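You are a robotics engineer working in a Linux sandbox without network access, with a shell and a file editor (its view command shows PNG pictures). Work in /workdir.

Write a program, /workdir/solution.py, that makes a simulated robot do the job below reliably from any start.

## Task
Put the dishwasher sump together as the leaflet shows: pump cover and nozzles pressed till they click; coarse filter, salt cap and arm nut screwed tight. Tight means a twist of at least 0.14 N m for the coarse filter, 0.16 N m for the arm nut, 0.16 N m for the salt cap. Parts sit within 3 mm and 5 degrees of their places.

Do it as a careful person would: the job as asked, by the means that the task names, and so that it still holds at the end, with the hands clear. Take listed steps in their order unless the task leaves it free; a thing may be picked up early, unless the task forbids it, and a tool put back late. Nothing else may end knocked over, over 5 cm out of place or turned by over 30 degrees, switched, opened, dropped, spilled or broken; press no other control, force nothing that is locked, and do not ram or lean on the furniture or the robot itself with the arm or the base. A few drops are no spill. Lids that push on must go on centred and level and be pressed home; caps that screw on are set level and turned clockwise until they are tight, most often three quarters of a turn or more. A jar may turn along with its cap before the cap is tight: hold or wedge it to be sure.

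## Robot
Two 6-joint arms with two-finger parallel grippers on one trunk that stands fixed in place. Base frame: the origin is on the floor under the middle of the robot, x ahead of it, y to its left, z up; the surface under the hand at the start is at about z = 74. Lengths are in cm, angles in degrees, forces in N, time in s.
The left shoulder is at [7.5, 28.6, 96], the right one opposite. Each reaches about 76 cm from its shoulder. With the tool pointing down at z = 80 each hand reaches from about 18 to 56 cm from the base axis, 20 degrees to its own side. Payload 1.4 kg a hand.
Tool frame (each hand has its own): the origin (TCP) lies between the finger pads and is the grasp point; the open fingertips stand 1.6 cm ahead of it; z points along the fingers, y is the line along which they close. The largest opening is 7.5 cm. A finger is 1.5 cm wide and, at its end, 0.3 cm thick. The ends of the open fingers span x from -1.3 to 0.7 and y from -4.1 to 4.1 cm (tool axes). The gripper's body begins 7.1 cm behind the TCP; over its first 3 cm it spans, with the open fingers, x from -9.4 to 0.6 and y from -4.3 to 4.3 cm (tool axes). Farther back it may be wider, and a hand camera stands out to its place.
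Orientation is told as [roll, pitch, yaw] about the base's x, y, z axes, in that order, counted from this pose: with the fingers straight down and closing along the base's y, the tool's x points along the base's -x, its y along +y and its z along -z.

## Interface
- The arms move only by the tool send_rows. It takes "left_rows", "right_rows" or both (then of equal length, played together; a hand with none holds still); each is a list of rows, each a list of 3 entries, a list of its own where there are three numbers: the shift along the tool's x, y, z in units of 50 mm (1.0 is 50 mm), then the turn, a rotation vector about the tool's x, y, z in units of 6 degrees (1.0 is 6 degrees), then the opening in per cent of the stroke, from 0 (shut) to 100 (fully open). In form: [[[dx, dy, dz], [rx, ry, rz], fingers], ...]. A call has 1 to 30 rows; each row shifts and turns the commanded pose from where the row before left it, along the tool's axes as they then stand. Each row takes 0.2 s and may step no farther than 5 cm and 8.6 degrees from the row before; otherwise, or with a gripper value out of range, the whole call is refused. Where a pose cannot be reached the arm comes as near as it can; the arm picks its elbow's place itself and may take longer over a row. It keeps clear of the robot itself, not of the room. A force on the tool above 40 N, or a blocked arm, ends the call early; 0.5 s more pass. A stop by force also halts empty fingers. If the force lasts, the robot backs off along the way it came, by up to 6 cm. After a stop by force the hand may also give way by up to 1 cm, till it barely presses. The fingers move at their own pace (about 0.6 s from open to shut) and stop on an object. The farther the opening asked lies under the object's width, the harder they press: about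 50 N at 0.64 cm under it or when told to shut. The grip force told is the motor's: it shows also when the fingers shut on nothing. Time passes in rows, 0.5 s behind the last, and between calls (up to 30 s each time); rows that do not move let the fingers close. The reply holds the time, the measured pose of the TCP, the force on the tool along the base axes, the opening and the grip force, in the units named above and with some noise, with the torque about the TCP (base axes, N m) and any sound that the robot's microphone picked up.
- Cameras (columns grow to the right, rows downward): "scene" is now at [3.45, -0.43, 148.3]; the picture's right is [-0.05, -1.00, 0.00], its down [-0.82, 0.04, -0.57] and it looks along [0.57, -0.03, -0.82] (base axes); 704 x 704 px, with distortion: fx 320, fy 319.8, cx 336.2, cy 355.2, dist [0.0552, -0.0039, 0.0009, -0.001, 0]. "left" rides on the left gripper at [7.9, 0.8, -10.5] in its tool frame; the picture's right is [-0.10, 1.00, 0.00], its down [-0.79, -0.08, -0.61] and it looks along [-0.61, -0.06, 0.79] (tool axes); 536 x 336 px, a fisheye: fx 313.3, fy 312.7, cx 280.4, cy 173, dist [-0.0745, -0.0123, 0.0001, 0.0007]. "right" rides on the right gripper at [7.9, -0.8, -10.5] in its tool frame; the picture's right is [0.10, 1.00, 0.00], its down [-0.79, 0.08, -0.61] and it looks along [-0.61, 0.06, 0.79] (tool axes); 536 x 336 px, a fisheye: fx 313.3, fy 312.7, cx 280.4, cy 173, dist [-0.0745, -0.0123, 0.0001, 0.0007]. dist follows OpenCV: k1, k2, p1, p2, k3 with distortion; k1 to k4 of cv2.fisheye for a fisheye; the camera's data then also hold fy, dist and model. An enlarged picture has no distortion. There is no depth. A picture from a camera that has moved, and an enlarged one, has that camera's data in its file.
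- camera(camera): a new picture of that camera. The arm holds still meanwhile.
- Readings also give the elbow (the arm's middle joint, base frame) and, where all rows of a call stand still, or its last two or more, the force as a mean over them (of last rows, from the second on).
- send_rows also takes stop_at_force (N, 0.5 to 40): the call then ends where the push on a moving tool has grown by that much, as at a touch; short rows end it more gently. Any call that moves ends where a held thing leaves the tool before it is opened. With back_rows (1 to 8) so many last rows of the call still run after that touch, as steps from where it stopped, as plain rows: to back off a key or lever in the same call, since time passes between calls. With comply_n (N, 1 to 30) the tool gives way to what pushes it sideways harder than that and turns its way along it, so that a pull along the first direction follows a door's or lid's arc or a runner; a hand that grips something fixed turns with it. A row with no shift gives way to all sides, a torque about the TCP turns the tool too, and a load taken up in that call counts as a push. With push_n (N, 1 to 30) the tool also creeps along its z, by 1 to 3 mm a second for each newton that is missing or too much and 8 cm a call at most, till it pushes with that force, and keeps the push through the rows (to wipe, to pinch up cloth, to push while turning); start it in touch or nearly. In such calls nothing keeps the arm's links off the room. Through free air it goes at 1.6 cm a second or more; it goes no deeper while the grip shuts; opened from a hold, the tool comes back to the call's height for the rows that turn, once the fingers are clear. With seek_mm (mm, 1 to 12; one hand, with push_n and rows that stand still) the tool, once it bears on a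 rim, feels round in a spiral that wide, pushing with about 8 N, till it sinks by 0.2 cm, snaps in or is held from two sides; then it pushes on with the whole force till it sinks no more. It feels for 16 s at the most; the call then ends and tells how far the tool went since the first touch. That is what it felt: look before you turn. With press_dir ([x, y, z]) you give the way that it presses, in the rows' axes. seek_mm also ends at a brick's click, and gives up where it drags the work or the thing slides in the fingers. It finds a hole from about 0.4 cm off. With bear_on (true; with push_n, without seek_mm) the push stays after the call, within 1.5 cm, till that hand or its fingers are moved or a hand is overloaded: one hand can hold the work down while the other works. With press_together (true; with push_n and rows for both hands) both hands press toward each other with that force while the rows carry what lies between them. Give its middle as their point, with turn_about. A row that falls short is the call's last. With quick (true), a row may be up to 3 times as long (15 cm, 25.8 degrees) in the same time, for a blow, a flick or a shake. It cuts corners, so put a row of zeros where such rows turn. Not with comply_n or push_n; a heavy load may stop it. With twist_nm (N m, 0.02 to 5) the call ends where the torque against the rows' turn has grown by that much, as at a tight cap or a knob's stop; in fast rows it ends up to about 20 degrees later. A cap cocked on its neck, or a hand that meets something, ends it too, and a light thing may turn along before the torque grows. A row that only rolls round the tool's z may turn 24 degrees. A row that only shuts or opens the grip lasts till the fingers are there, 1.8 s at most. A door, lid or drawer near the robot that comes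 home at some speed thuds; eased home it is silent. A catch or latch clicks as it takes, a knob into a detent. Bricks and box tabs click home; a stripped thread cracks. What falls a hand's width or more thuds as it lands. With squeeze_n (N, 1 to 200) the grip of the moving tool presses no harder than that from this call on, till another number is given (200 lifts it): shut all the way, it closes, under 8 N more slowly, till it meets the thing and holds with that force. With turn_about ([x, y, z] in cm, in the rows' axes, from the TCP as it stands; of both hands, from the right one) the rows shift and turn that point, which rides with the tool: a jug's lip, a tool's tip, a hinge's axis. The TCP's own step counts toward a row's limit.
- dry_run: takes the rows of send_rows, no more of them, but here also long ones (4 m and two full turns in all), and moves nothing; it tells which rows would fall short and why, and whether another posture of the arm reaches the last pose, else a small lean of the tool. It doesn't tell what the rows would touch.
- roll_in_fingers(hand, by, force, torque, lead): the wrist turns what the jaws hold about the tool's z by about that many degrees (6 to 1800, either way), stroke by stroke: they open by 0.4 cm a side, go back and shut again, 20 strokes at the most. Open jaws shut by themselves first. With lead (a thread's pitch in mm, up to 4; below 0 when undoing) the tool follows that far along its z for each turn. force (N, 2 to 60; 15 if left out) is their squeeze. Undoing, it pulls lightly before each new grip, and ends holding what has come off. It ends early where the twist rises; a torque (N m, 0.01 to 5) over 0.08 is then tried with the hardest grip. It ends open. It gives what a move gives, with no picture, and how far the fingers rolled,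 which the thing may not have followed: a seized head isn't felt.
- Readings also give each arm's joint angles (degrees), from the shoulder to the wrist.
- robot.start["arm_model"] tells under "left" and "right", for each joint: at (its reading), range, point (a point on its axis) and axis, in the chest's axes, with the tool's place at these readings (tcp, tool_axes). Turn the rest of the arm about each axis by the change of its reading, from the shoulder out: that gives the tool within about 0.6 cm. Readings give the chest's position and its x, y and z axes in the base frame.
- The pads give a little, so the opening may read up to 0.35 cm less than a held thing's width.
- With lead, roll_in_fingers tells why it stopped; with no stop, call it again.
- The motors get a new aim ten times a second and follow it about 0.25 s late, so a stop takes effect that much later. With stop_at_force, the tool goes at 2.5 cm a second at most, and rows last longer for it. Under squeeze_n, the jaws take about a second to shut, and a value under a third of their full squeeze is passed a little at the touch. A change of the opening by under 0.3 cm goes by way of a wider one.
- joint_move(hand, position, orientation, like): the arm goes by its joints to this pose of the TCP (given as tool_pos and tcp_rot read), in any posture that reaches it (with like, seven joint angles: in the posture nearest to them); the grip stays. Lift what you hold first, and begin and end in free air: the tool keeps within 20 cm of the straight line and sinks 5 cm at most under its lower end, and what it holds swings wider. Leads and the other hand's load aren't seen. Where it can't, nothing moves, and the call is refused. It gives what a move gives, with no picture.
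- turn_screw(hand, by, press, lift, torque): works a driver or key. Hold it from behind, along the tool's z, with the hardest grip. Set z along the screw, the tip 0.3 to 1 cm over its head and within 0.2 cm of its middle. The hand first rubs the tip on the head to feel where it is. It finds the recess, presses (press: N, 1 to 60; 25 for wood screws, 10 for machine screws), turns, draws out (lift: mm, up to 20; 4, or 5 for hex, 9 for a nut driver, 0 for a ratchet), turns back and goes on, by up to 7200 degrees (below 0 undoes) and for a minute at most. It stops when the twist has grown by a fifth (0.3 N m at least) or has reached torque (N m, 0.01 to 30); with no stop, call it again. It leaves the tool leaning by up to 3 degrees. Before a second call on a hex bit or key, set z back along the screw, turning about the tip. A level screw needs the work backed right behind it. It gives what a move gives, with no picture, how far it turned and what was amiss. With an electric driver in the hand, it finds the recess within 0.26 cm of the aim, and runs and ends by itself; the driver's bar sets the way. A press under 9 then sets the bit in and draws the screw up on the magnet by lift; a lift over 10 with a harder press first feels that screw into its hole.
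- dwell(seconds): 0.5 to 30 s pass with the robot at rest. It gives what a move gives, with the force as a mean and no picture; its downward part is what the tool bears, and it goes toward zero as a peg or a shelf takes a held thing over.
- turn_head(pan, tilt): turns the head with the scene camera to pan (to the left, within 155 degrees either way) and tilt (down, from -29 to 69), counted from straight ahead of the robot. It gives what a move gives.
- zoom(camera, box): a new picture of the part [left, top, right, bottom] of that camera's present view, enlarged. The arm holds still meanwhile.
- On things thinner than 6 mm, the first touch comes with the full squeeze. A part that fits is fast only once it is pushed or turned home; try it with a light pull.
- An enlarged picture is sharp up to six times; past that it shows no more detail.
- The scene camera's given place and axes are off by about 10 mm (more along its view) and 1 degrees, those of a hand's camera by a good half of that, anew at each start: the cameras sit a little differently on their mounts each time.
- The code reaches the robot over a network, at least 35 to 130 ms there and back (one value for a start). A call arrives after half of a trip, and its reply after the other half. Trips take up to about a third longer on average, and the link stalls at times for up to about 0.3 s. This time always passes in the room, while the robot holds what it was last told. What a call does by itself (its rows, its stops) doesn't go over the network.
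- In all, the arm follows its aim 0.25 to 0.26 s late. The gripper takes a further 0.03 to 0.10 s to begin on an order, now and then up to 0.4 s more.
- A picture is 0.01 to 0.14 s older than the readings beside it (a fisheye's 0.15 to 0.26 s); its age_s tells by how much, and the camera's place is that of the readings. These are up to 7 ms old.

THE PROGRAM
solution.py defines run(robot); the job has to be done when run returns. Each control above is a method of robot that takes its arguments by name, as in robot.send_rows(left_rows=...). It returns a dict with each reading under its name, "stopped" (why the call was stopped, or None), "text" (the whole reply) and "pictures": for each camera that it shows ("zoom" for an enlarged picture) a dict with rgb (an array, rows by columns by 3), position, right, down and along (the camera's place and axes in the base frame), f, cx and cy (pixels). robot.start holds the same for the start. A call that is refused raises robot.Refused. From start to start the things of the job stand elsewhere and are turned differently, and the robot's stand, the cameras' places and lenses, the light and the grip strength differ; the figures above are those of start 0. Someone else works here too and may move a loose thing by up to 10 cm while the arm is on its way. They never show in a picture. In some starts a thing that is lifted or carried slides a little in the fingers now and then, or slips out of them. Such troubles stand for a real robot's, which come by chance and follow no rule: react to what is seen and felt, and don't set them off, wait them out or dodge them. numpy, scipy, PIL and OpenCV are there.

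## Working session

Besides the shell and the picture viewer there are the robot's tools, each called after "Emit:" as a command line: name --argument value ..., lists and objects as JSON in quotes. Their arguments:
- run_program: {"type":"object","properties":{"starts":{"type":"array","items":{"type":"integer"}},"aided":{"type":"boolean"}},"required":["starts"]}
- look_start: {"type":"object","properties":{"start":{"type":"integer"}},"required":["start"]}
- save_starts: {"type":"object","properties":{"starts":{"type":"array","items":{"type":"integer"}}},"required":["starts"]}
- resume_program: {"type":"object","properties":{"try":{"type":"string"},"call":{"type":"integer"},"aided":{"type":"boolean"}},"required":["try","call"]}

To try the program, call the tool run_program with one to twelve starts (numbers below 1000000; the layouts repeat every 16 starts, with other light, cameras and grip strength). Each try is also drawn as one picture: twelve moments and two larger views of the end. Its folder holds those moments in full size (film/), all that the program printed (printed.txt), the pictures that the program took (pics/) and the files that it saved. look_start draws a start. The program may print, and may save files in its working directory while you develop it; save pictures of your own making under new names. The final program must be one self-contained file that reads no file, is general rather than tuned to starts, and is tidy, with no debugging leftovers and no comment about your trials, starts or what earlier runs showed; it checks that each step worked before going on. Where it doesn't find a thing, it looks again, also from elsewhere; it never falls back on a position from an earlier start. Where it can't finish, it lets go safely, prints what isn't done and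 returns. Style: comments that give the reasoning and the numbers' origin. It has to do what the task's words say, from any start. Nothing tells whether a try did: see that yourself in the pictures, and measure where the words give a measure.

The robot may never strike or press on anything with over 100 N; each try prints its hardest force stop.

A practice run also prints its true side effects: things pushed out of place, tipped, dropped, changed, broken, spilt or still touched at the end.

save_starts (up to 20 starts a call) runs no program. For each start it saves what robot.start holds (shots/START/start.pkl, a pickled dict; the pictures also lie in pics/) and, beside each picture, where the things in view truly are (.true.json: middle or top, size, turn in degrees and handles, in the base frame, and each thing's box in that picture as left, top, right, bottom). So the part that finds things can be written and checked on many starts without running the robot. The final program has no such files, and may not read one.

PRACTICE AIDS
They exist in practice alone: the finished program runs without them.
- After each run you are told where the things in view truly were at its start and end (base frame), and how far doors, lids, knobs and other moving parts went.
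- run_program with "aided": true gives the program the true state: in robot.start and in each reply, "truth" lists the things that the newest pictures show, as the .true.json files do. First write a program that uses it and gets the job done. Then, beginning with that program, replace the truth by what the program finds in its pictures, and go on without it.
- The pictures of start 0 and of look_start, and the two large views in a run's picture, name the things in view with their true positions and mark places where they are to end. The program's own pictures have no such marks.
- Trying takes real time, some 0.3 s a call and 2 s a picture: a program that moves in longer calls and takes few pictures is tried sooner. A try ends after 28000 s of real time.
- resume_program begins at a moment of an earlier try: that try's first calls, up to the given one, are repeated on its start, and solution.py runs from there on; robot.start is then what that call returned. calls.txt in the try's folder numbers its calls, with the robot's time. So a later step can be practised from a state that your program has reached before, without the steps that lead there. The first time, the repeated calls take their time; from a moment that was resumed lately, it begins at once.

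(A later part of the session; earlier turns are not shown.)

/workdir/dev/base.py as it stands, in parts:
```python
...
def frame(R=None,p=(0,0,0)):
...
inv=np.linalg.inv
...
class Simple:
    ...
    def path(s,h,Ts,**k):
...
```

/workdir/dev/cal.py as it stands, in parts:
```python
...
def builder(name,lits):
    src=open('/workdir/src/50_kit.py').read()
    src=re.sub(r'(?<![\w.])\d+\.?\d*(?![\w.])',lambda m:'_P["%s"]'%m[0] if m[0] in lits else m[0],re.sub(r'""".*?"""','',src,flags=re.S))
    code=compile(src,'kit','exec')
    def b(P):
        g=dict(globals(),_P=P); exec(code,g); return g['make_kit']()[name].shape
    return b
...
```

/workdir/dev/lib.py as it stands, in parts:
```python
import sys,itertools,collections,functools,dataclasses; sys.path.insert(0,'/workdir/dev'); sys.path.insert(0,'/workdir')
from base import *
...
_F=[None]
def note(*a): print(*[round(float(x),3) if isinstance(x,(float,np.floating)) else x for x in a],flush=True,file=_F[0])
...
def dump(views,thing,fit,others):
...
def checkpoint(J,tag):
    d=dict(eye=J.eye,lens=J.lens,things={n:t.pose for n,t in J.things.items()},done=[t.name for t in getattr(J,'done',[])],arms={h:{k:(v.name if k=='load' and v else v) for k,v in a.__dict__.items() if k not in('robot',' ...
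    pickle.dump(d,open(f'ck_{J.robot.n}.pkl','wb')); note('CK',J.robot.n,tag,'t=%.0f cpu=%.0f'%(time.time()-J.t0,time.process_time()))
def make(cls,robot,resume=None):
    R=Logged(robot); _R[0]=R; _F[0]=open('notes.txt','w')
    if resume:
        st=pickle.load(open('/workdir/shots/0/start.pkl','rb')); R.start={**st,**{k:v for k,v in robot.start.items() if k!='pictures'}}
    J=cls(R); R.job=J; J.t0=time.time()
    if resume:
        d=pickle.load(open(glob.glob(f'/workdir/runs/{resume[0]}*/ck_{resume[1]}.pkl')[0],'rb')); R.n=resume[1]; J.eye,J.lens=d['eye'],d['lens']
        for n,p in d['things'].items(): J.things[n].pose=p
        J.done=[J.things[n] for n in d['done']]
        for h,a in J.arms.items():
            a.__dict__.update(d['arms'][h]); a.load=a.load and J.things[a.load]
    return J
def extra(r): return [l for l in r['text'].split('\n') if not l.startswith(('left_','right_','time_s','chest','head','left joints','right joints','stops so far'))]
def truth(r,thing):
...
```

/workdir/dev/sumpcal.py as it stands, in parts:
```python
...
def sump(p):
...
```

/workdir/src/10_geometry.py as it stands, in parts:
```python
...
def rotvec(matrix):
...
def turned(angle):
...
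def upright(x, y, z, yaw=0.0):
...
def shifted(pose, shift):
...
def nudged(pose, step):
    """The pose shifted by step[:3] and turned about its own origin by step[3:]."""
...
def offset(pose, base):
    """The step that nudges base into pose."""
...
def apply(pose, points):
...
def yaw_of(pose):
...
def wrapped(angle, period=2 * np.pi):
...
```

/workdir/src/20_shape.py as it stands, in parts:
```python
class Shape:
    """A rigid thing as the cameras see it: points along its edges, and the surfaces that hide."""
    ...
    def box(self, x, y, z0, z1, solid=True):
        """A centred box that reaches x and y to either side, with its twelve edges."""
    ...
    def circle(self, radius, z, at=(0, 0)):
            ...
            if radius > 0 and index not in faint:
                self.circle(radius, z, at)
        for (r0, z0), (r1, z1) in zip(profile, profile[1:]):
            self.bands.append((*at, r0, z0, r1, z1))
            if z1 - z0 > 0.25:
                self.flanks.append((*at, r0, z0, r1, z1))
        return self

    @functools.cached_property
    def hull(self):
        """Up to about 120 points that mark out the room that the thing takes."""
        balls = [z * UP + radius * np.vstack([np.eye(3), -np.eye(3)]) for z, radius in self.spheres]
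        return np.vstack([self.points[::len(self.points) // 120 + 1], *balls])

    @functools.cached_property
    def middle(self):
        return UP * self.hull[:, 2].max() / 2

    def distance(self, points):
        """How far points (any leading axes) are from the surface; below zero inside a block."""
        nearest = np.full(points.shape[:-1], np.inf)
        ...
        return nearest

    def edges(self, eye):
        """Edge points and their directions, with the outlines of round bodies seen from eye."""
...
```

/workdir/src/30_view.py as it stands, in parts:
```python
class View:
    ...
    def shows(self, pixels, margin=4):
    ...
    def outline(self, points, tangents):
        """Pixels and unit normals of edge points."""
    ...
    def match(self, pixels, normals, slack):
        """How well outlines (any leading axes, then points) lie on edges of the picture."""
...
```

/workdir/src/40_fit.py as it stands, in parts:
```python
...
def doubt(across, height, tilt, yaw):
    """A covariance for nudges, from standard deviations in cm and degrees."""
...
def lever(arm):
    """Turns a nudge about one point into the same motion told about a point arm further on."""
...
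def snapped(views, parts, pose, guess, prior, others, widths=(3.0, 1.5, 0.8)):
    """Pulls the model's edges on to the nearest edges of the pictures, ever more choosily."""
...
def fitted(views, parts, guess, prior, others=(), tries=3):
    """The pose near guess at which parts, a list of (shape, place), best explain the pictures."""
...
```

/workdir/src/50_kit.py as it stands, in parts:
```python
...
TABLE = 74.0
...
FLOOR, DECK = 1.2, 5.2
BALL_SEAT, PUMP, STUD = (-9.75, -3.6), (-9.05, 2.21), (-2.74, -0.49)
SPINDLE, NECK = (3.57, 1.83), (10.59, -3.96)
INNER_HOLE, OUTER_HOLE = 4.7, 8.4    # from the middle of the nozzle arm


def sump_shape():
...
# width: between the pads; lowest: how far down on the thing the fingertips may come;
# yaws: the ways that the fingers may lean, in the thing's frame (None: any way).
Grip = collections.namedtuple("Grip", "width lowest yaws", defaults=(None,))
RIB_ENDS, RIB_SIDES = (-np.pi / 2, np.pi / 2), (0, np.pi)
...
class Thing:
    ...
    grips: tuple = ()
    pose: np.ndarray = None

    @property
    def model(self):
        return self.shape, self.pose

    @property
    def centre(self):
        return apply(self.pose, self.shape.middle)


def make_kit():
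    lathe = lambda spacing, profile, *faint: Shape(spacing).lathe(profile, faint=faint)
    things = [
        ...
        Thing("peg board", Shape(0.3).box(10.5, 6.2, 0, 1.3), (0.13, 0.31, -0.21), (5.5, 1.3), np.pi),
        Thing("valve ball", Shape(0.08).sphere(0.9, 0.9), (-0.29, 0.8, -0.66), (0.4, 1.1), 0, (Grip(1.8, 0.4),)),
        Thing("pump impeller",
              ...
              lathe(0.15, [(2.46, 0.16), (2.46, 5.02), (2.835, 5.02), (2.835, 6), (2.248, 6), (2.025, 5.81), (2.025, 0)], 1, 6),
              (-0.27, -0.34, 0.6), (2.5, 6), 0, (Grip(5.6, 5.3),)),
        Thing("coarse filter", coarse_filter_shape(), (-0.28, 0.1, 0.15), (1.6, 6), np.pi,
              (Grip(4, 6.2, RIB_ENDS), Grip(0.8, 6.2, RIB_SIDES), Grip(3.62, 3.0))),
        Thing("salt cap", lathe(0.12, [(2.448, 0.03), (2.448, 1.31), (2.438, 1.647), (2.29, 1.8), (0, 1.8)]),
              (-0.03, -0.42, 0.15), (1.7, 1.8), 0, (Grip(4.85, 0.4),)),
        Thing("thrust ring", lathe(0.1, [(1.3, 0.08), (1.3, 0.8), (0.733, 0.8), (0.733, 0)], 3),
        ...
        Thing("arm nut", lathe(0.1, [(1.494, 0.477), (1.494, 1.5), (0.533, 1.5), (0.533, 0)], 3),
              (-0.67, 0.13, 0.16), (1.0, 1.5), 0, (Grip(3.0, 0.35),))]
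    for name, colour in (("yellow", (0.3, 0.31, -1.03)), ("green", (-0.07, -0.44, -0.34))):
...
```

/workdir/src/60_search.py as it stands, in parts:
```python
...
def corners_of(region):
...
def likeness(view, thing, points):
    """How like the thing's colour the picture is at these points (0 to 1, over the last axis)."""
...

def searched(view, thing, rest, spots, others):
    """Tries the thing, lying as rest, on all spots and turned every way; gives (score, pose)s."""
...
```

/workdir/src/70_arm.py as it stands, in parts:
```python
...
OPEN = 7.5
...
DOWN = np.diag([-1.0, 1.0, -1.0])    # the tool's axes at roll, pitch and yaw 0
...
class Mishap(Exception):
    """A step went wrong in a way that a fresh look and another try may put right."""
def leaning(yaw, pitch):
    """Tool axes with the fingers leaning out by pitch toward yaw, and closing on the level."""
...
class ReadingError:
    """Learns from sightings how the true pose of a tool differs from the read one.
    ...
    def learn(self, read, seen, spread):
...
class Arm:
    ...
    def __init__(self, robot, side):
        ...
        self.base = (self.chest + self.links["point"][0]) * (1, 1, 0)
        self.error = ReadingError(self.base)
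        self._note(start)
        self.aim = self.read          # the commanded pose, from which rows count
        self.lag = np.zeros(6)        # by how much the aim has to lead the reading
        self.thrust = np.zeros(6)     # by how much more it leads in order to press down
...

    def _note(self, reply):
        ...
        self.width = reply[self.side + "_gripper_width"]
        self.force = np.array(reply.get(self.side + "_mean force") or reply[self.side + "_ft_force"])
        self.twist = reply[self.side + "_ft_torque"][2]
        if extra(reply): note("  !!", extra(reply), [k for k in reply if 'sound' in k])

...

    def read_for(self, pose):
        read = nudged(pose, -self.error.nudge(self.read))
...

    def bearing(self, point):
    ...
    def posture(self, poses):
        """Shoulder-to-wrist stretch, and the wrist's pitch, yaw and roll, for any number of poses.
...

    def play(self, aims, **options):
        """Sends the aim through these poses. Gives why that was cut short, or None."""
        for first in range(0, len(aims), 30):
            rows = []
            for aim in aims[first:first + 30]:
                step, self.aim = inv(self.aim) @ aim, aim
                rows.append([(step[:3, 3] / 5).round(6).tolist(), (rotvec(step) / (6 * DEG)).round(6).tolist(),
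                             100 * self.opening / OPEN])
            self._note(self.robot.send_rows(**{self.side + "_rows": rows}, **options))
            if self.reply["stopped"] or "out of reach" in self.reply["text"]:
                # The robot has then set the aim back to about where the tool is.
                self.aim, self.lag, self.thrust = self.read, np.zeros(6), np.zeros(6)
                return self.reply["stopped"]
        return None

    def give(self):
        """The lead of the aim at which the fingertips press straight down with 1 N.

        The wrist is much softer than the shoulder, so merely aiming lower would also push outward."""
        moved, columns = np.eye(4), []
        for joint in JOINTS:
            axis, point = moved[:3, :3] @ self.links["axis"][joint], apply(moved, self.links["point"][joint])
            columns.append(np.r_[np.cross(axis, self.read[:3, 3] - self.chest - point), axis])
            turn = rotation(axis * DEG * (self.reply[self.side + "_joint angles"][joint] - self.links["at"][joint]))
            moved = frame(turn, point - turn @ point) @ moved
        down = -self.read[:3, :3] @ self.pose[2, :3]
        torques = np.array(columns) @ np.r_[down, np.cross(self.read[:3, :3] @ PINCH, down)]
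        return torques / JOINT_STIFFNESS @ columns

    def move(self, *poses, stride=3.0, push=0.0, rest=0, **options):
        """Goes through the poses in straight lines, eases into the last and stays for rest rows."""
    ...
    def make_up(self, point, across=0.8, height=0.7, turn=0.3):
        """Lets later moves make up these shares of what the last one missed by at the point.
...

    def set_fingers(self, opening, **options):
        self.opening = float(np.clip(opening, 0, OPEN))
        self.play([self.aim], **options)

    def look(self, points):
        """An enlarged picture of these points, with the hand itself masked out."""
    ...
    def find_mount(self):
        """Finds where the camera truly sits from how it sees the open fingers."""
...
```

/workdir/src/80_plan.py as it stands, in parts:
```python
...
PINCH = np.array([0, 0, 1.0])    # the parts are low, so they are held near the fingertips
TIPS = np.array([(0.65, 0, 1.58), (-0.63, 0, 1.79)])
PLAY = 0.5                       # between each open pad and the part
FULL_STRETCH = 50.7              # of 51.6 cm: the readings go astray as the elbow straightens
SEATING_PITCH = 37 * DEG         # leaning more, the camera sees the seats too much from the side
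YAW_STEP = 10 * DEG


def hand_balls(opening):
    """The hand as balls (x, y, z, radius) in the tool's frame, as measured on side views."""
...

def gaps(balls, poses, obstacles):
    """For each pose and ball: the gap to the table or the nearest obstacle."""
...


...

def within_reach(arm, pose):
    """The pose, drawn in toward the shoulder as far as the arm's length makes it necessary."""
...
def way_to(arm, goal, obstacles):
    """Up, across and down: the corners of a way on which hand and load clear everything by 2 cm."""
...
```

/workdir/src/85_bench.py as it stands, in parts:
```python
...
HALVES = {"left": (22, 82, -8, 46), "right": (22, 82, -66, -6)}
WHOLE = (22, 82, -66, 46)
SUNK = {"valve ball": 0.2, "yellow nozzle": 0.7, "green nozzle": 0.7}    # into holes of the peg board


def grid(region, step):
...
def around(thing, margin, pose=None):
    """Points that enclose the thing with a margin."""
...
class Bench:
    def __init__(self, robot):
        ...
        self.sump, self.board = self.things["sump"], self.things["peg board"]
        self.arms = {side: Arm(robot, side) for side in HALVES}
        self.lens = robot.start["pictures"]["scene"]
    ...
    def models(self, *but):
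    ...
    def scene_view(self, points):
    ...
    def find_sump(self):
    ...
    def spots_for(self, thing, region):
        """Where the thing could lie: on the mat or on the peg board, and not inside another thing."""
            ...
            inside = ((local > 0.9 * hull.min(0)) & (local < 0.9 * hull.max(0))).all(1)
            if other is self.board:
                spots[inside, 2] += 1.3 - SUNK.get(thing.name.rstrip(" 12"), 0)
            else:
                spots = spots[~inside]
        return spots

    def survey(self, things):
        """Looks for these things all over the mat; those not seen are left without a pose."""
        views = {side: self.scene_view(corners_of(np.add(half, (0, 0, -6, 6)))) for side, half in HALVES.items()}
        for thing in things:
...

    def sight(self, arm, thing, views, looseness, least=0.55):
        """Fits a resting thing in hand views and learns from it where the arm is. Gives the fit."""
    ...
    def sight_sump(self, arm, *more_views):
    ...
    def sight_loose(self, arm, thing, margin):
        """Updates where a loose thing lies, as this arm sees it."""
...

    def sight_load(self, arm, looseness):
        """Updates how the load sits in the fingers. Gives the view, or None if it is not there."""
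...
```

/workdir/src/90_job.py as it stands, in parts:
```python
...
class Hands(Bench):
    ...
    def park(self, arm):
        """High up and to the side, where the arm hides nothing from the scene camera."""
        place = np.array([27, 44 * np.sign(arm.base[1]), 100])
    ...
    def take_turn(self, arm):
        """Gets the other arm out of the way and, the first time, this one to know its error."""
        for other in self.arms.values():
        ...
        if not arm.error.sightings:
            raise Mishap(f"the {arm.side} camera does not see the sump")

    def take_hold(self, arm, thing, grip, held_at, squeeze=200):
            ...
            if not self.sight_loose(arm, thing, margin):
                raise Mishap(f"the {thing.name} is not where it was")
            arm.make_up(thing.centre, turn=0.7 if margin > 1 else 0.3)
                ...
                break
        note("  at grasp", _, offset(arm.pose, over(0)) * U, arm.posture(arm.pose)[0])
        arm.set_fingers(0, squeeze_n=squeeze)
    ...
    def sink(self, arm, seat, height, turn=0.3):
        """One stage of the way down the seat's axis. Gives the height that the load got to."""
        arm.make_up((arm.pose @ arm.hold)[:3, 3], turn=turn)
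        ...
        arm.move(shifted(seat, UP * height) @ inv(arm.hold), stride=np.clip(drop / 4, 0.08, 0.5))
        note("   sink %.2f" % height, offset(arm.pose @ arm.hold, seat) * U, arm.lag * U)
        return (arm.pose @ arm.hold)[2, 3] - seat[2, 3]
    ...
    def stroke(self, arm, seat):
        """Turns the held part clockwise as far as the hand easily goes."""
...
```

```bash
cd /workdir && python - <<'E'
def edit(f,*pairs):
    s=open(f).read()
    for a,b in zip(pairs[::2],pairs[1::2]):
        assert s.count(a)==1,(f,a,s.count(a))
        s=s.replace(a,b)
    open(f,'w').write(s)
open('dev/ed.py','w').write('''def edit(f,*pairs):
    f='/workdir/src/'+f if '/' not in f else f
    s=open(f).read()
    for a,b in zip(pairs[::2],pairs[1::2]):
        assert s.count(a)==1,(f,a,s.count(a))
        s=s.replace(a,b)
    open(f,'w').write(s)
def between(f,a,b,new):
    """replaces from a up to (not including) b"""
    f='/workdir/src/'+f if '/' not in f else f
    s=open(f).read(); assert s.count(a)==1,(a,s.count(a)); i=s.index(a); j=s.index(b,i+1) if b else len(s)
    open(f,'w').write(s[:i]+new+s[j:])
''')
import sys; sys.path.insert(0,'dev')
from ed import *
edit('50_kit.py',
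'''# yaws: the ways that the fingers may lean, in the thing's frame (None: any way).
Grip = collections.namedtuple("Grip", "width lowest yaws", defaults=(None,))''',
'''# yaws: the ways that the fingers may lean, in the thing's frame (None: any way); along: its x.
Grip = collections.namedtuple("Grip", "width lowest yaws along", defaults=(None, 0.0))''',
"    pose: np.ndarray = None\n","    pose: np.ndarray = None    # None while it is not known\n    fast: bool = False         # it has clicked, or its thread has caught\n",
"(Grip(4, 6.2, RIB_ENDS), Grip(0.8, 6.2, RIB_SIDES), Grip(3.62, 3.0))","(Grip(4.8, 5.15), Grip(3.95, 6.3, RIB_ENDS), Grip(0.75, 6.3, RIB_SIDES))",
"Grip(1.8, 0.4)","Grip(1.8, 0.45)","Grip(5.6, 5.3)","Grip(5.67, 5.25)","Grip(4.85, 0.4)","Grip(4.9, 0.4)","Grip(3.0, 0.35)","Grip(3.0, 0.45)",
'''        Thing("valve ball"''','''        Thing("sieve rest", Shape(0.3).box(5.75, 5, 0, 1.4), (0.13, 0.31, -0.21), (4, 1.4), np.pi),
        Thing("valve ball"''',
"INNER_HOLE, OUTER_HOLE = 4.7, 8.4    # from the middle of the nozzle arm\n",
"INNER_HOLE, OUTER_HOLE = 4.7, 8.4    # from the middle of the nozzle arm\nSIEVE_REST = (-1.75, 0.47, -1.4)     # the block on which the sieve is laid out, from the sieve\n")
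open('src/50_kit.py','a').write('''

# place: of the seated part, in the frame of its mate; gates: how high above that place it is when
# its foot meets a rim that it has to pass; thread: how high it is where its thread starts;
# lead: how far a turn draws it down.
Step = collections.namedtuple("Step", "part place gates clicks thread lead mate", defaults=(False, 0, 0, "sump"))

# The leaflet's steps, in its order. The outer nozzles go last: each nozzle steers the freely
# turning arm while it is held, and the outer ones do that with the longer lever.
STEPS = [
    Step("valve ball", (*BALL_SEAT, 1.6), (0.5,)),
    Step("pump impeller", (*PUMP, FLOOR), (1.7,)),
    Step("pump cover", (*PUMP, 1.8), (0.6,), clicks=True),
    Step("flat sieve", (*STUD, DECK), (8.0, 3.8)),
    Step("fine filter", (*STUD, 1.4), (5.0, 0.5)),
    Step("coarse filter", (*STUD, 1.9), (5.5, 1.05), thread=0.7, lead=0.15),
    Step("salt cap", (*NECK, 5.3), (1.3,), thread=0.65, lead=0.4),
    Step("thrust ring", (*SPINDLE, 9.0), (4.2, 2.9)),
    Step("nozzle arm", (*SPINDLE, 9.8), (3.4, 2.1)),
    Step("arm nut", (*SPINDLE, 11.9), (1.3,), thread=0.9, lead=0.15),
    *(Step(f"{colour} nozzle {number}", (side * hole, 0, 0.64), (0.7,), clicks=True, mate="nozzle arm")
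      for colour, hole in (("green", INNER_HOLE), ("yellow", OUTER_HOLE)) for number, side in ((1, -1), (2, 1)))]
''')
between('60_search.py','def searched(',None,'''def paint_of(thing, rest):
    """Points at which the thing, lying as rest, shows its colour: a small ring, and a stricter set."""
    shape = thing.shape
    radius, height = thing.paint if rest[2, 2] > 0.9 else (min(thing.paint[0], shape.middle[2] / 2), shape.middle[2])
    angle = np.arange(20) * np.pi / 10
    ring = np.c_[radius * np.cos(angle), radius * np.sin(angle), 0 * angle] + apply(rest, height * UP)
    if shape.reach < 5:
        return ring, ring
    # A long thing must show its colour all along its border: the sieve's holes alone have enough
    # edges to match any outline.
    top = shape.hull[np.abs(shape.hull[:, 2] - height) < 0.7]
    return ring, apply(rest, top - 0.5 * np.sign(top) * (1, 1, 0))


def judged(view, thing, rest, spot, others):
    """How well the picture shows the thing lying as rest about this spot (0 to 1), and its pose."""
    fit = snapped([view], [(thing.shape, rest)], spot, spot, doubt(0.4, 0.02, 0.2, 6), others)
    colour = likeness(view, thing, apply(fit.pose, paint_of(thing, rest)[1]))
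    return fit.quality * colour ** 0.5 * min(1, fit.count / 40), upright(*fit.pose[:3, 3], yaw_of(fit.pose)) @ rest


def searched(view, thing, rest, spots, others):
    """Tries the thing, lying as rest, on all spots and turned every way; gives (score, pose)s."""
    ring, paint = paint_of(thing, rest)
    colour = likeness(view, thing, spots[:, None] + ring)
    spots = spots[np.argsort(-colour)[:min(2500, (colour > max(0.25, 0.6 * colour.max())).sum())]]
    period = thing.period if abs(rest[2, 2]) > 0.9 else 2 * np.pi
    reach = norm(apply(rest, thing.shape.hull)[:, :2], axis=1).max()
    random, tried = np.random.default_rng(0), []
    tiles = np.floor(spots[:, :2] / (12 + 3 * reach)) @ (1, 100)    # within a tile the same edges show
    for tile, yaw in itertools.product(np.unique(tiles), np.arange(0, period + 1e-6, 0.6 / reach)):
        here = spots[tiles == tile]
        colour = likeness(view, thing, here[:, None] + paint[::len(paint) // 25 + 1] @ turned(-yaw))
        here, colour = here[colour > 0.4], colour[colour > 0.4]
        if not len(here):
            continue
        points, tangents = view.edges([(thing.shape, upright(*here[0], yaw) @ rest)])
        if len(points) < 12:
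            continue
        some = random.permutation(len(points))[:70]
        normals = view.outline(points[some], tangents[some])[1]
        pixels = view.pixels(points[some] + (here - here[0])[:, None])
        scores = view.match(pixels, normals, 5 if reach > 5 else 3) * colour ** 0.5
        tried += [(scores[index], *here[index], yaw) for index in np.argsort(-scores)[:40]]
    tried, found = np.array(sorted(tried, reverse=True)), []
    while len(tried) and len(found) < 5:
        spot, apart = upright(*tried[0, 1:]), tried - tried[0]
        tried = tried[(norm(apart[:, 1:3], axis=1) > 0.8 + 0.1 * reach)
                      | (np.abs(wrapped(apart[:, 4], period or 1)) > 0.5)]
        found.append(judged(view, thing, rest, spot, others))
    return sorted(found, key=lambda entry: -entry[0])
''')
edit('20_shape.py','''    def distance(self, points):''','''    @functools.cached_property
    def reach(self):
        return norm(self.hull[:, :2], axis=1).max()

    def distance(self, points):''')
between('70_arm.py','    def play(self','    def give(self','''    def play(self, aims, **options):
        """Sends the aim through these poses. Gives whether a twist that was asked for ended that."""
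        for first in range(0, len(aims), 30):
            rows = []
            for aim in aims[first:first + 30]:
                step, self.aim = inv(self.aim) @ aim, aim
                rows.append([(step[:3, 3] / 5).round(6).tolist(), (rotvec(step) / (6 * DEG)).round(6).tolist(),
                             100 * self.opening / OPEN])
            self._note(self.robot.send_rows(**{self.side + "_rows": rows}, **options))
            stopped = self.reply["stopped"]
            if stopped or "out of reach" in self.reply["text"]:
                # The robot has then set the aim back to about where the tool is.
                self.aim, self.lag, self.thrust, self.astray = self.read, np.zeros(6), np.zeros(6), True
                if not stopped or "torque grew" not in stopped:
                    raise Mishap(f"the {self.side} arm fell short: {stopped or 'out of reach'}")
                return True
        return False

    def renew_aim(self):
        """After a stop the aim is known only roughly; a joint move, in free air, sets it outright."""
        angles = Rotation.from_matrix(self.read[:3, :3] @ DOWN).as_euler("xyz", degrees=True)
        with contextlib.suppress(self.robot.Refused):
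            reply = self.robot.joint_move(hand=self.side, position=self.read[:3, 3].tolist(), orientation=angles.tolist(),
                                          like=self.reply[self.side + "_joint angles"])
            self.aim, self.astray = self.read, bool(reply["stopped"])
            self._note(reply)

''')
edit('70_arm.py',
'''        self.lag = np.zeros(6)        # by how''','''        self.astray = False           # whether that is only a guess
        self.lag = np.zeros(6)        # by how''',
'''        self.error = ReadingError(self.base)
''','''        self.error = ReadingError(self.base)
        self.heard = ""
''',
'''        self.force = np''','''        self.heard += str(reply.get("heard", ""))
        self.force = np''',
''', extra(reply), [k for k in reply if 'sound' in k])''',''', extra(reply))''',
'''    def read_for(self, pose):''','''    @property
    def held(self):
        """The pose of the load."""
        return self.pose @ self.hold

    @property
    def yaw(self):
        """Toward where the fingers lean."""
        return np.arctan2(-self.pose[0, 1], self.pose[1, 1])

    def read_for(self, pose):''',
'''    def set_fingers(self, opening, **options):
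        self.opening = float(np.clip(opening, 0, OPEN))
        self.play([self.aim], **options)
''','''    def shut(self):
        """Softly: a pad that meets a fixed part first would jolt the arm with the whole squeeze."""
        self.opening = 0.0
        self.play([self.aim], squeeze_n=22)

    def release(self):
        """Takes the strain out of the arm, so that it does not spring away, and opens a little."""
        self.lag = np.zeros(6)
        self.move(self.pose, stride=0.8)
        self.opening, self.load = min(self.width + 2 * PLAY + 0.15, OPEN), None
        self.play([self.aim])
''')
between('80_plan.py','def gaps(','def within_reach','''def gaps(balls, poses, obstacles, floor=TABLE):
    """For each pose and ball: the gap to the floor or the nearest obstacle, if that is within 3 cm."""
    poses = np.asarray(poses)
    centres = balls[:, :3] @ poses[:, :3, :3].transpose(0, 2, 1) + poses[:, None, :3, 3]
    nearest = centres[..., 2] - floor
    for shape, pose in obstacles:
        hull = apply(pose, shape.hull)
        margin = balls[:, 3:] + 3
        close = ((centres > hull.min(0) - margin) & (centres < hull.max(0) + margin)).all(-1)
        if close.any():
            nearest[close] = np.minimum(nearest[close], shape.distance(apply(inv(pose), centres[close])))
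    return nearest - balls[:, 3]


def balls_of(thing, pose=np.eye(4)):
    return np.pad(apply(pose, thing.shape.hull), ((0, 0), (0, 1)))


def strain(arm, poses, opening, obstacles):
    """How awkward each tool pose is: about 1 for each mild drawback, infinite where it won't do."""
    poses = np.asarray(poses)
    stretch, pitch, yaw, roll = arm.posture(poses)
    # The angles keep some degrees inside the joints' ranges; folded tighter, the arm meets itself.
    fine = ((stretch < FULL_STRETCH) & (stretch > 20) & (np.abs(pitch) < 81 * DEG) & (np.abs(yaw) < 75 * DEG)
            & (np.abs(roll) < 106 * DEG) & (norm((poses @ arm.mount)[:, :2, 3] - arm.base[:2], axis=1) > 14))
    cost = (np.maximum(stretch - 45, 0) / 2.5) ** 2 + (np.maximum(26 - stretch, 0) / 3) ** 2 + (roll / (50 * DEG)) ** 2
    cost[~fine] = np.inf
    if fine.any():
        gap = gaps(hand_balls(min(opening, OPEN)), poses[fine], obstacles)
        cost[fine] += np.where(gap.min(1) > 0.02, 0.6 * np.exp(-np.abs(gap) / 0.4).sum(1), np.inf)
    return cost


def lean_cost(pitch):
    """At 10 degrees the TCP is right under the wrist, so that pressing down does not tip the hand."""
    return ((pitch - 10 * DEG) / (16 * DEG)) ** 2


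def grasp(grip, pitch, yaw):
    """The tool's pose in the frame of the upright thing."""
    axes = leaning(yaw, pitch)
    return frame(axes, (grip.along, 0, grip.lowest - ((TIPS - PINCH) @ axes[2]).min()) - axes @ PINCH)


# grasp: the tool in the thing's frame; seat: the thing's pose at the end, if one was asked for.
Plan = collections.namedtuple("Plan", "cost arm width grasp seat", defaults=(np.inf, None, None, None, None))
TURNS = np.array([upright(0, 0, 0, yaw) for yaw in np.arange(0, 2 * np.pi - 0.01, YAW_STEP)])


def planned(arms, thing, pose, obstacles, seat=None, screwed=False, grips=None):
    """The best way to take the thing from pose and, in the same grasp, to set it on seat.

    A thing that is to be screwed may be set on turned any way, but needs room for a first stroke."""
    best = Plan()
    repeat = 1 if screwed else max(1, round(thing.period / YAW_STEP))
    for arm, grip in itertools.product(arms, grips or (thing.grips if seat is None else thing.grips[:1])):
        chosen = np.round(np.array(grip.yaws) / YAW_STEP).astype(int) if grip.yaws else np.arange(len(TURNS))
        shifts, opening = np.arange(0, len(TURNS), repeat), grip.width + 2 * PLAY
        for pitch in np.arange(-6 * DEG, 66 * DEG if seat is None else SEATING_PITCH, 3 * DEG):
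            if lean_cost(pitch) > best.cost:
                continue
            grasps = upright(grip.along, 0, 0) @ TURNS @ grasp(grip._replace(along=0), pitch, 0)
            taking = lean_cost(pitch) + strain(arm, pose @ grasps[chosen], opening, obstacles)
            if taking.min() >= best.cost:
                continue
            setting = np.zeros(len(TURNS)) if seat is None else strain(arm, seat @ grasps, opening, obstacles)
            if screwed:
                setting = np.mean([np.roll(setting, back) for back in range(round(FIRST_STROKE / YAW_STEP) + 1)], 0)
            total = taking[:, None] + setting[(chosen[:, None] + shifts) % len(TURNS)]
            which, shift = np.unravel_index(total.argmin(), total.shape)
            if total.min() < best.cost:
                best = Plan(total.min(), arm, grip.width, grasps[chosen[which]],
                            None if seat is None else seat @ TURNS[shifts[shift]])
    return best


def stroke_for(arm, thing, grip, obstacles):
    """The pitch, and the yaw to start from, at which the hand turns the thing most easily."""
    count, options = round(STROKE / YAW_STEP) + 1, []
    for pitch in np.arange(10, 41, 4) * DEG:
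        poses = upright(*thing.pose[:3, 3]) @ TURNS @ grasp(grip, pitch, 0)
        cost = strain(arm, poses, grip.width + 2 * PLAY, obstacles)
        cost = lean_cost(pitch) + np.mean([np.roll(cost, back) for back in range(count)], 0)
        options.append((cost.min(), pitch, cost.argmin() * YAW_STEP))
    if min(options)[0] == np.inf:
        raise Mishap(f"the {arm.side} hand has no room to turn the {thing.name}")
    return min(options)[1:]


''')
edit('80_plan.py','YAW_STEP = 10 * DEG\n','''YAW_STEP = 10 * DEG
FIRST_STROKE, STROKE = 60 * DEG, 100 * DEG    # of screwing; the first is made in the carrying grasp
''')
between('85_bench.py','    def survey(self','    def sight(self','''    def survey(self):
        """Looks for the loose things where they last were, and for the missing ones all over the mat."""
        views = {side: self.scene_view(corners_of(np.add(half, (0, 0, -6, 6)))) for side, half in HALVES.items()}
        for thing in self.loose:
            if thing.pose is not None and not any(
                    judged(view, thing, frame(thing.pose), frame(None, thing.pose[:3, 3]), self.models(thing))[0] > SEEN
                    for view in views.values()):
                note("survey: lost", thing.name)
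                thing.pose = None
        # The large things go first, since they carry or hide the small ones.
        for thing in sorted(self.loose, key=lambda thing: -np.prod(np.ptp(thing.shape.hull, axis=0))):
            if thing.pose is None:
                found = [entry for side, view in views.items()
                         for entry in searched(view, thing, np.eye(4), self.spots_for(thing, HALVES[side]), self.models())]
                score, thing.pose = max([(SEEN, None), *found], key=lambda entry: entry[0])
                note("survey", thing.name, score, None if thing.pose is None else (thing.pose[:3, 3], round(yaw_of(thing.pose) / DEG)))
        sieve, rest = self.things["flat sieve"], self.things["sieve rest"]
        if rest.pose is None and sieve.pose is not None:
            rest.pose = sieve.pose @ upright(*SIEVE_REST)

''')
edit('85_bench.py',
'''        self.arms = {side''','''        self.loose = [self.board] + [self.things[step.part] for step in STEPS]
        self.arms = {side''',
'''WHOLE = (22, 82, -66, 46)
''','''WHOLE = (22, 82, -66, 46)
SEEN = 0.45    # true finds score 0.55 to 0.95, false ones under 0.4
''',
'''            if other is self.board:
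                spots[inside, 2] += 1.3 - SUNK.get(thing.name.rstrip(" 12"), 0)
            else:
                spots = spots[~inside]
        return spots''','''            if other is self.board:
                spots[inside, 2] += 1.3 - SUNK.get(thing.name.rstrip(" 12"), 0)
            elif other.name == "sieve rest":
                spots[inside, 2] -= SIEVE_REST[2]
            else:
                spots = spots[~inside]
        if thing.name == "flat sieve" and self.things["sieve rest"].pose is None:
            spots[:, 2] -= SIEVE_REST[2]    # it hides its rest
        return spots''')
between('85_bench.py','    def sight_load(',None,'''    def sight_placed(self, arm, thing, looseness):
        """Updates where a thing on the sump is, from one picture with the sump and one without."""
        view = arm.look(around(thing, 0.8))
        self.sight_sump(arm, view)
        fit = fitted([view], [(thing.shape, np.eye(4))], thing.pose, looseness, self.models(thing))
        note("  placed", thing.name, fit.quality, fit.count, offset(fit.pose, thing.pose) * U)
        dump([view], thing, fit, self.models(thing))
        if fit.quality < 0.5 or fit.count < 25:
            return False
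        thing.pose = fit.pose
        return True

    def sight_load(self, arm):
        """Updates how the load sits in the fingers, where it may have slid. Gives the picture."""
        load, tool = arm.load, arm.pose
        load.pose = arm.held
        pinch = frame(tool, apply(tool, PINCH))    # it turns and slides about the pads
        axes, place = np.kron(np.eye(2), tool[:3, :3]), inv(pinch) @ load.pose
        fits = []
        for looseness in (1, 3.5) if arm.width > 0.2 else ():
            view = arm.look(around(load, 0.6 * looseness))
            prior = axes @ np.diag(looseness * np.array([0.2, 0.04, 0.2, 1.2 * DEG, 5 * DEG, 2 * DEG])) ** 2 @ axes.T
            fit = fitted([view], [(load.shape, place)], pinch, prior, self.models(load))
            note("  load", load.name, fit.quality, fit.count, axes.T @ offset(fit.pose, pinch) * U, arm.width)
            dump([view], load, fit._replace(pose=fit.pose @ place), self.models(load))
            fits.append((fit.quality, looseness, fit.pose, view))
            if fit.quality > 0.65:
                break
        if not fits or max(fits)[0] < 0.5:
            raise Mishap(f"the {load.name} is not seen in the fingers")
        load.pose = max(fits)[2] @ place
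        arm.hold = inv(tool) @ load.pose
        return max(fits)[3]
''')
edit('/workdir/dev/lib.py','import sys,itertools','import sys,contextlib,itertools')
E
git -C /workdir status >/dev/null 2>&1 || (which git >/dev/null && echo has git)
mv src/90_job.py tmp/90_job_old.py
cat > src/90_hands.py <<'E'


# ----------------------------------------------------------------------------------------------
# Taking things and putting them down.
# ----------------------------------------------------------------------------------------------
STAGING = (29, 58, -49, 37)    # the part of the mat that is easy to reach and clear of the leaflet
EASY = 9                       # a plan that costs more is worth a second grasp


class Hands(Bench):
    def travel(self, arm, goal):
        up, *onward = way_to(arm, goal, self.models(arm.load))
        arm.lag = np.zeros(6)
        if arm.astray:
            arm.move(up)
            arm.renew_aim()
        arm.move(up, *onward)

    def park(self, arm):
        """High up and to the side, where the arm hides nothing from the scene camera."""
        place = np.array([27, 44 * np.sign(arm.base[1]), 100])
        if norm(arm.pose[:3, 3] - place) > 6:
            self.travel(arm, frame(leaning(arm.bearing(place), 20 * DEG), place))

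    def take_turn(self, arm):
        """Gets the other arm out of the way and, the first time, this one to know its error."""
        for other in self.arms.values():
            if other is not arm:
                self.park(other)
        middle = self.sump.pose[:3, 3]
        # From 11 cm short of the sump and 18 cm up, the camera sees all of it beside the fingers.
        for turn, pitch in ((0, 16), (25, 24), (-20, 20), (10, 12)):
            if len(arm.error.sightings) >= 2:
                return
            yaw = arm.bearing(middle) + turn * DEG * np.sign(arm.base[1])
            self.travel(arm, frame(leaning(yaw, pitch * DEG), middle + turned(yaw) @ (-11, 0, 18)))
            self.sight_sump(arm)
        if not arm.error.sightings:
            raise Mishap(f"the {arm.side} camera does not see the sump")

    def take_hold(self, plan, thing):
        """Comes down on the thing, looking twice on the way, and shuts the fingers on it."""
        arm, wide = plan.arm, plan.width + 2 * PLAY
        self.take_turn(arm)

        def over(height):
            return within_reach(arm, shifted(thing.pose @ plan.grasp, UP * height))

        depth = apply(thing.pose, thing.shape.hull)[:, 2].max() - apply(over(0), TIPS)[:, 2].min()
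        arm.opening = min(OPEN, wide + 2)
        self.travel(arm, over(depth + 2))
        for margin, height, opening, turn in ((1.5, depth + 0.6, wide + 2, 0.7), (0.4, min(depth, 0.5), wide, 0.3)):
            if not self.sight_loose(arm, thing, margin):
                raise Mishap(f"the {thing.name} is not where it was")
            arm.make_up(over(0)[:3, 3], turn=turn)
            arm.opening = min(OPEN, opening)
            arm.move(over(height), stride=0.3)
        for _ in range(3):
            arm.make_up(over(0)[:3, 3])
            arm.move(over(0), stride=0.15)
            if np.abs(offset(arm.pose, over(0))[:3]).max() < 0.15:
                break
        note("  at grasp", _, offset(arm.pose, over(0)) * U, arm.posture(arm.pose)[0])
        arm.shut()
        note("  shut", arm.width, plan.width)
        if abs(arm.width - plan.width) > 0.5:
            raise Mishap(f"the fingers missed the {thing.name}")
        arm.load, arm.hold = thing, inv(arm.pose) @ thing.pose

    def lift(self, arm, height):
        arm.move(within_reach(arm, shifted(arm.pose, UP * height)), stride=0.7, squeeze_n=200)

    def pick(self, plan, thing):
        note("PICK", thing.name, plan.arm.side, plan.cost, np.arccos(-(thing.pose @ plan.grasp)[2, 2]) / DEG, thing.pose[:3, 3])
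        self.take_hold(plan, thing)
        self.lift(plan.arm, 2.5)
        self.sight_load(plan.arm)

    def sink(self, arm, seat, height, turn=0.3):
        """One stage of the way down the seat's axis. Gives the height that the load got to."""
        arm.make_up(arm.held[:3, 3], turn=turn)
        drop = arm.held[2, 3] - seat[2, 3] - height
        arm.move(within_reach(arm, shifted(seat, UP * height) @ inv(arm.hold)), stride=np.clip(abs(drop) / 4, 0.08, 0.5))
        note("   sink %.2f" % height, offset(arm.held, seat) * U)
        return arm.held[2, 3] - seat[2, 3]

    def land(self, arm, seat):
        """The last of the way down. Each time that the load falls short, the arm leans on it more."""
        if arm.held[2, 3] - seat[2, 3] > 0.9:
            self.sink(arm, seat, 0.6)
            self.sink(arm, seat, 0.3)
        for _ in range(3):
            if self.sink(arm, seat, -0.15) < 0.12:
                break

    def let_go(self, arm):
        arm.load.pose = arm.held
        arm.release()
        self.lift(arm, 4)

    def free_place(self, arm, thing, held_at, width, drawback=lambda pose: 0):
        """A clear place on the mat for the thing in this grasp: (drawback, pose), the least of a few."""
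        others, options = self.models(thing), []
        spots = grid(STAGING, 2.5)
        # Near where the thing is, and about 42 cm out, where the hand can lean every way.
        order = norm(spots - thing.centre, axis=1) + 2 * np.abs(norm((spots - arm.base)[:, :2], axis=1) - 42)
        for spot in spots[np.argsort(order)]:
            poses = upright(*spot) @ TURNS
            poses = poses[gaps(balls_of(thing)[::3], poses, others, floor=-np.inf).min(1) > 2.9]
            if not len(poses):
                continue
            costs = strain(arm, poses @ held_at, width + 2 * PLAY, others)
            for index in np.argsort(costs)[:7 if thing.period else 1:2]:
                if costs[index] < np.inf:
                    later = drawback(poses[index])
                    options.append((later + costs[index] / 3, len(options), later, poses[index]))
            if len(options) > (8 if options and min(options)[2] < EASY else 40):
                break
        return min(options)[2:] if options else (np.inf, None)

    def put_down(self, arm, place):
        thing = arm.load
        note("PUT", thing.name, place[:3, 3], yaw_of(place) / DEG)
        self.travel(arm, shifted(place, UP * 2.5) @ inv(arm.hold))
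        self.sight_load(arm)
        self.sink(arm, place, 1.3, turn=0.8)
        # So far from the last sighting the table's height is unsure by half a centimetre: aiming that
        # much under it, the soft arm presses with about 3 N at the most.
        for height in (0.4, -0.6):
            self.sink(arm, place, height)
        arm.error.learn(arm.read, shifted(arm.pose, UP * (place[2, 3] - arm.held[2, 3])), doubt(9, 0.1, 30, 30))
        self.let_go(arm)
        thing.pose = frame(place, (*thing.pose[:2, 3], place[2, 3]))
        if not self.sight_loose(arm, thing, 0.8):
            raise Mishap(f"the {thing.name} did not stay where it was put")

    def next_move(self, thing, seat, screwed):
        """What to do toward getting the thing on its seat: (plan, what it takes, where that is put).

        Far parts can only be reached with the hand laid too flat for seating them, so they are
        first brought nearer; and a part that stands in the hand's way is first set aside."""
        arms, others = self.arms.values(), self.models(thing)
        direct = planned(arms, thing, thing.pose, others, seat, screwed)
        options = [(direct.cost, 0, direct, thing, None)]
        if direct.cost > EASY:
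            fetch = planned(arms, thing, thing.pose, others)
            if fetch.arm:
                later, place = self.free_place(fetch.arm, thing, fetch.grasp, fetch.width,
                                               lambda pose: planned(arms, thing, pose, others, seat, screwed).cost)
                options.append((max(fetch.cost, later) + 3, 1, fetch, thing, place))
        for other in self.loose if min(options)[0] > 2 * EASY else ():
            if other is thing or not other.grips or other.pose is None or norm(other.centre - thing.centre) > 28:
                continue
            rest = self.models(thing, other)
            if planned(arms, thing, thing.pose, rest).cost + EASY > min(options)[0]:
                continue
            away = planned(arms, other, other.pose, self.models(other))
            if away.arm:
                later, place = self.free_place(
                    away.arm, other, away.grasp, away.width,
                    lambda pose: planned(arms, thing, thing.pose, [*rest, (other.shape, pose)]).cost)
                options.append((max(away.cost, later) + EASY, len(options), away, other, place))
        note("options", [(round(o[0], 1), o[3].name) for o in options])
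        if min(options)[0] == np.inf:
            raise Mishap(f"no hand can get at the {thing.name}")
        return min(options)[2:]
E
cat > src/95_job.py <<'E'


# ----------------------------------------------------------------------------------------------
# Fitting the parts.
# ----------------------------------------------------------------------------------------------
# The task asks for 0.14 and 0.16 N m. The joints' friction blurs the reading by up to 0.1 N m,
# and the threads bear more than the fingers can pass on, so about twice that is safe both ways.
TIGHT = 0.3
ATTEMPTS = 6
# Where to aim, time after time, when a part comes down on a rim. The chamfers catch about 0.2 cm.
ASIDE = [(0, 0, 0), (0, 0, 0), (-0.2, 0, 0), (0.2, 0, 0), (0, 0.2, 0), (0, -0.2, 0)]


class Job(Hands):
    def seat_of(self, step, like=None):
        """Where the step's part belongs; of the turns that look the same, the one nearest to like."""
        mate, period = self.things[step.mate].pose, self.things[step.part].period
        seat = upright(*apply(mate, step.place), yaw_of(mate))
        if like is None:
            return seat
        astray = wrapped(yaw_of(like) - yaw_of(seat), period) if period and not step.thread else 0
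        return upright(*seat[:3, 3], yaw_of(like) - astray)

    def align(self, arm, step):
        """Looks afresh at the load and at what it goes on to. Gives the seat."""
        view = self.sight_load(arm)
        if not self.sight_sump(arm, view) and step.mate == "sump":
            raise Mishap("the sump is not seen past the fingers")
        mate = self.things[step.mate]
        if mate is not self.sump:
            views = [arm.look(around(mate, 1)), view]
            fit = fitted(views, [(mate.shape, np.eye(4))], mate.pose, doubt(0.1, 0.1, 0.7, 4), self.models(mate))
            note("  mate", fit.quality, fit.count, offset(fit.pose, mate.pose) * U)
            dump(views, mate, fit, self.models(mate))
            if fit.quality < 0.55:
                raise Mishap(f"the {mate.name} has swung away")
            mate.pose = fit.pose
        return self.seat_of(step, arm.held)

    def bear(self, arm, seat, push, circle=0.0):
        """Presses the load down, sliding it once round a small circle. Gives the height it got to."""
        here = shifted(seat, UP * (arm.held[2, 3] - seat[2, 3]))
        way = [shifted(here, turned(angle) @ (circle, 0, 0)) for angle in np.arange(9 if circle else 0) * 60 * DEG]
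        arm.move(*[pose @ inv(arm.hold) for pose in (here, *way, here)], push=push, stride=0.3, rest=1)
        note("   bear", push, offset(arm.held, seat) * U, arm.force)
        return arm.held[2, 3] - seat[2, 3]

    def passes(self, arm, seat, gate):
        """Whether the load drops past a rim, by itself or after a light rub."""
        return arm.held[2, 3] - seat[2, 3] < gate - 0.3 or self.bear(arm, seat, 2.5, 0.2) < gate - 0.3

    def clicks(self, arm, seat):
        """Presses ever harder until the click is heard; these catches give at 4 to 12 N."""
        for push in (3, 6, 9, 12, 15, 18):
            if "snap" in arm.heard or "click" in arm.heard or norm((arm.held - seat)[:2, 3]) > 0.6:
                break
            arm.make_up(seat[:3, 3], 0.6, 0, 0.5)
            self.bear(arm, seat, push, 0.15 if push == 3 else 0)
        return "snap" in arm.heard or "click" in arm.heard

    def swing(self, arm, axis, angle, pace=5 * DEG, **options):
        """Turns the load about an upright axis by pace a row. Gives whether a twist ended that."""
        held = arm.held
        angles = np.linspace(0, angle, int(abs(angle) / pace) + 2)[1:]
        return arm.move(*[upright(*axis[:2], held[2, 3], yaw_of(held) + part) @ inv(arm.hold) for part in angles],
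                        **options)

    def catches(self, arm, seat, step):
        """Starts a thread with a first stroke under light pressure, and tries it with a light pull."""
        if self.bear(arm, seat, 3, 0.15) > step.gates[-1] - 0.1:
            return False
        for _ in range(3):
            arm.make_up(seat[:3, 3], 0.5, 0, 0.5)
            if self.swing(arm, seat[:3, 3], -FIRST_STROKE / 3, 2 * DEG, push=4, twist_nm=TIGHT):
                self.swing(arm, seat[:3, 3], wrapped(yaw_of(seat) - yaw_of(arm.held)) + 5 * DEG)    # cocked
                return False
            note("   start", offset(arm.held, seat) * U, arm.twist)
        low = arm.held[2, 3] - seat[2, 3]
        arm.lag[2] = 0
        return self.bear(arm, self.seat_of(step, arm.held), -4) < low + 0.45

    def lower(self, arm, seat, step):
        """Takes the load down past each rim in turn, and at the last one gets it to click or catch."""
        self.travel(arm, shifted(seat, UP * (step.gates[0] + 2.6)) @ inv(arm.hold))
        seat, arm.heard = self.align(arm, step), ""
        for gate in step.gates:
            for aside in ASIDE:
                # In stages and always downward, so that the joints' friction keeps to one side.
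                for above, turn in ((1.5, 0.8), (0.85, 0.5)):
                    if arm.held[2, 3] - seat[2, 3] > gate + above + 0.2:
                        self.sink(arm, seat, gate + above, turn)
                seat = frame(seat, self.align(arm, step)[:3, 3])
                target = shifted(seat, aside)
                for above in (0.5, 0.25):
                    self.sink(arm, target, gate + above)
                if norm((arm.held - target)[:2, 3]) > 0.1:
                    self.sink(arm, target, gate + 0.1)
                self.sink(arm, target, max(gate - 0.5, 0))
                if gate == step.gates[-1] and (step.clicks or step.thread):
                    arm.load.fast = self.clicks(arm, target) if step.clicks else self.catches(arm, target, step)
                    if arm.load.fast:
                        break
                elif self.passes(arm, target, gate):
                    break
                note("  BLOCKED", gate, aside)
                arm.lag = np.zeros(6)
                arm.move(shifted(arm.pose, UP * 1.2), shifted(seat, UP * (gate + 1.8)) @ inv(arm.hold), stride=1.0)
            else:
                raise Mishap(f"the {step.part} does not go on")

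    def regrip(self, arm, thing, pitch, start):
        """Lets go of a part on its thread, swings back to the yaw start and takes it again."""
        arm.release()
        grip, yaw = thing.grips[0], start - yaw_of(thing.pose)
        if thing.period:    # a rib is taken by its ends and by its sides in turn
            quarters = np.floor((yaw + 3 * DEG) / (np.pi / 2))
            grip, yaw = thing.grips[1 if quarters % 2 else 2], quarters * np.pi / 2
            arm.opening = thing.grips[1].width + 3 * PLAY
            arm.play([arm.aim])
        back = wrapped(arm.yaw - yaw_of(thing.pose) - yaw)
        way = [thing.pose @ grasp(grip, pitch, yaw + part) for part in np.linspace(back, 0, int(abs(back) / 0.12) + 2)]
        arm.move(*[shifted(pose, UP * 0.2) for pose in way])
        if self.strokes % 6 == 1:    # a look now and then keeps the count of the height true
            self.sight_placed(arm, thing, doubt(0.05, 0.15, 0.3, 3))
            thing.pose = upright(*thing.pose[:3, 3], yaw_of(thing.pose))
        goal = thing.pose @ grasp(grip, pitch, yaw)
        for _ in range(3):
            arm.make_up(thing.centre, turn=0.7)
            arm.move(goal, stride=0.3)
            if np.abs(offset(arm.pose, goal)[:3]).max() < 0.18:
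                break
        arm.shut()
        note("  regrip", self.strokes, _, offset(arm.pose, goal) * U, arm.width, thing.pose[2, 3])
        if abs(arm.width - grip.width) > 0.4:
            raise Mishap(f"the fingers missed the {thing.name}")
        thing.pose = upright(*thing.pose[:3, 3], arm.yaw - yaw)
        arm.load, arm.hold = thing, inv(arm.pose) @ thing.pose

    def screw(self, arm, step):
        """Stroke by stroke, until a fresh grip can turn the part no further with the twist TIGHT."""
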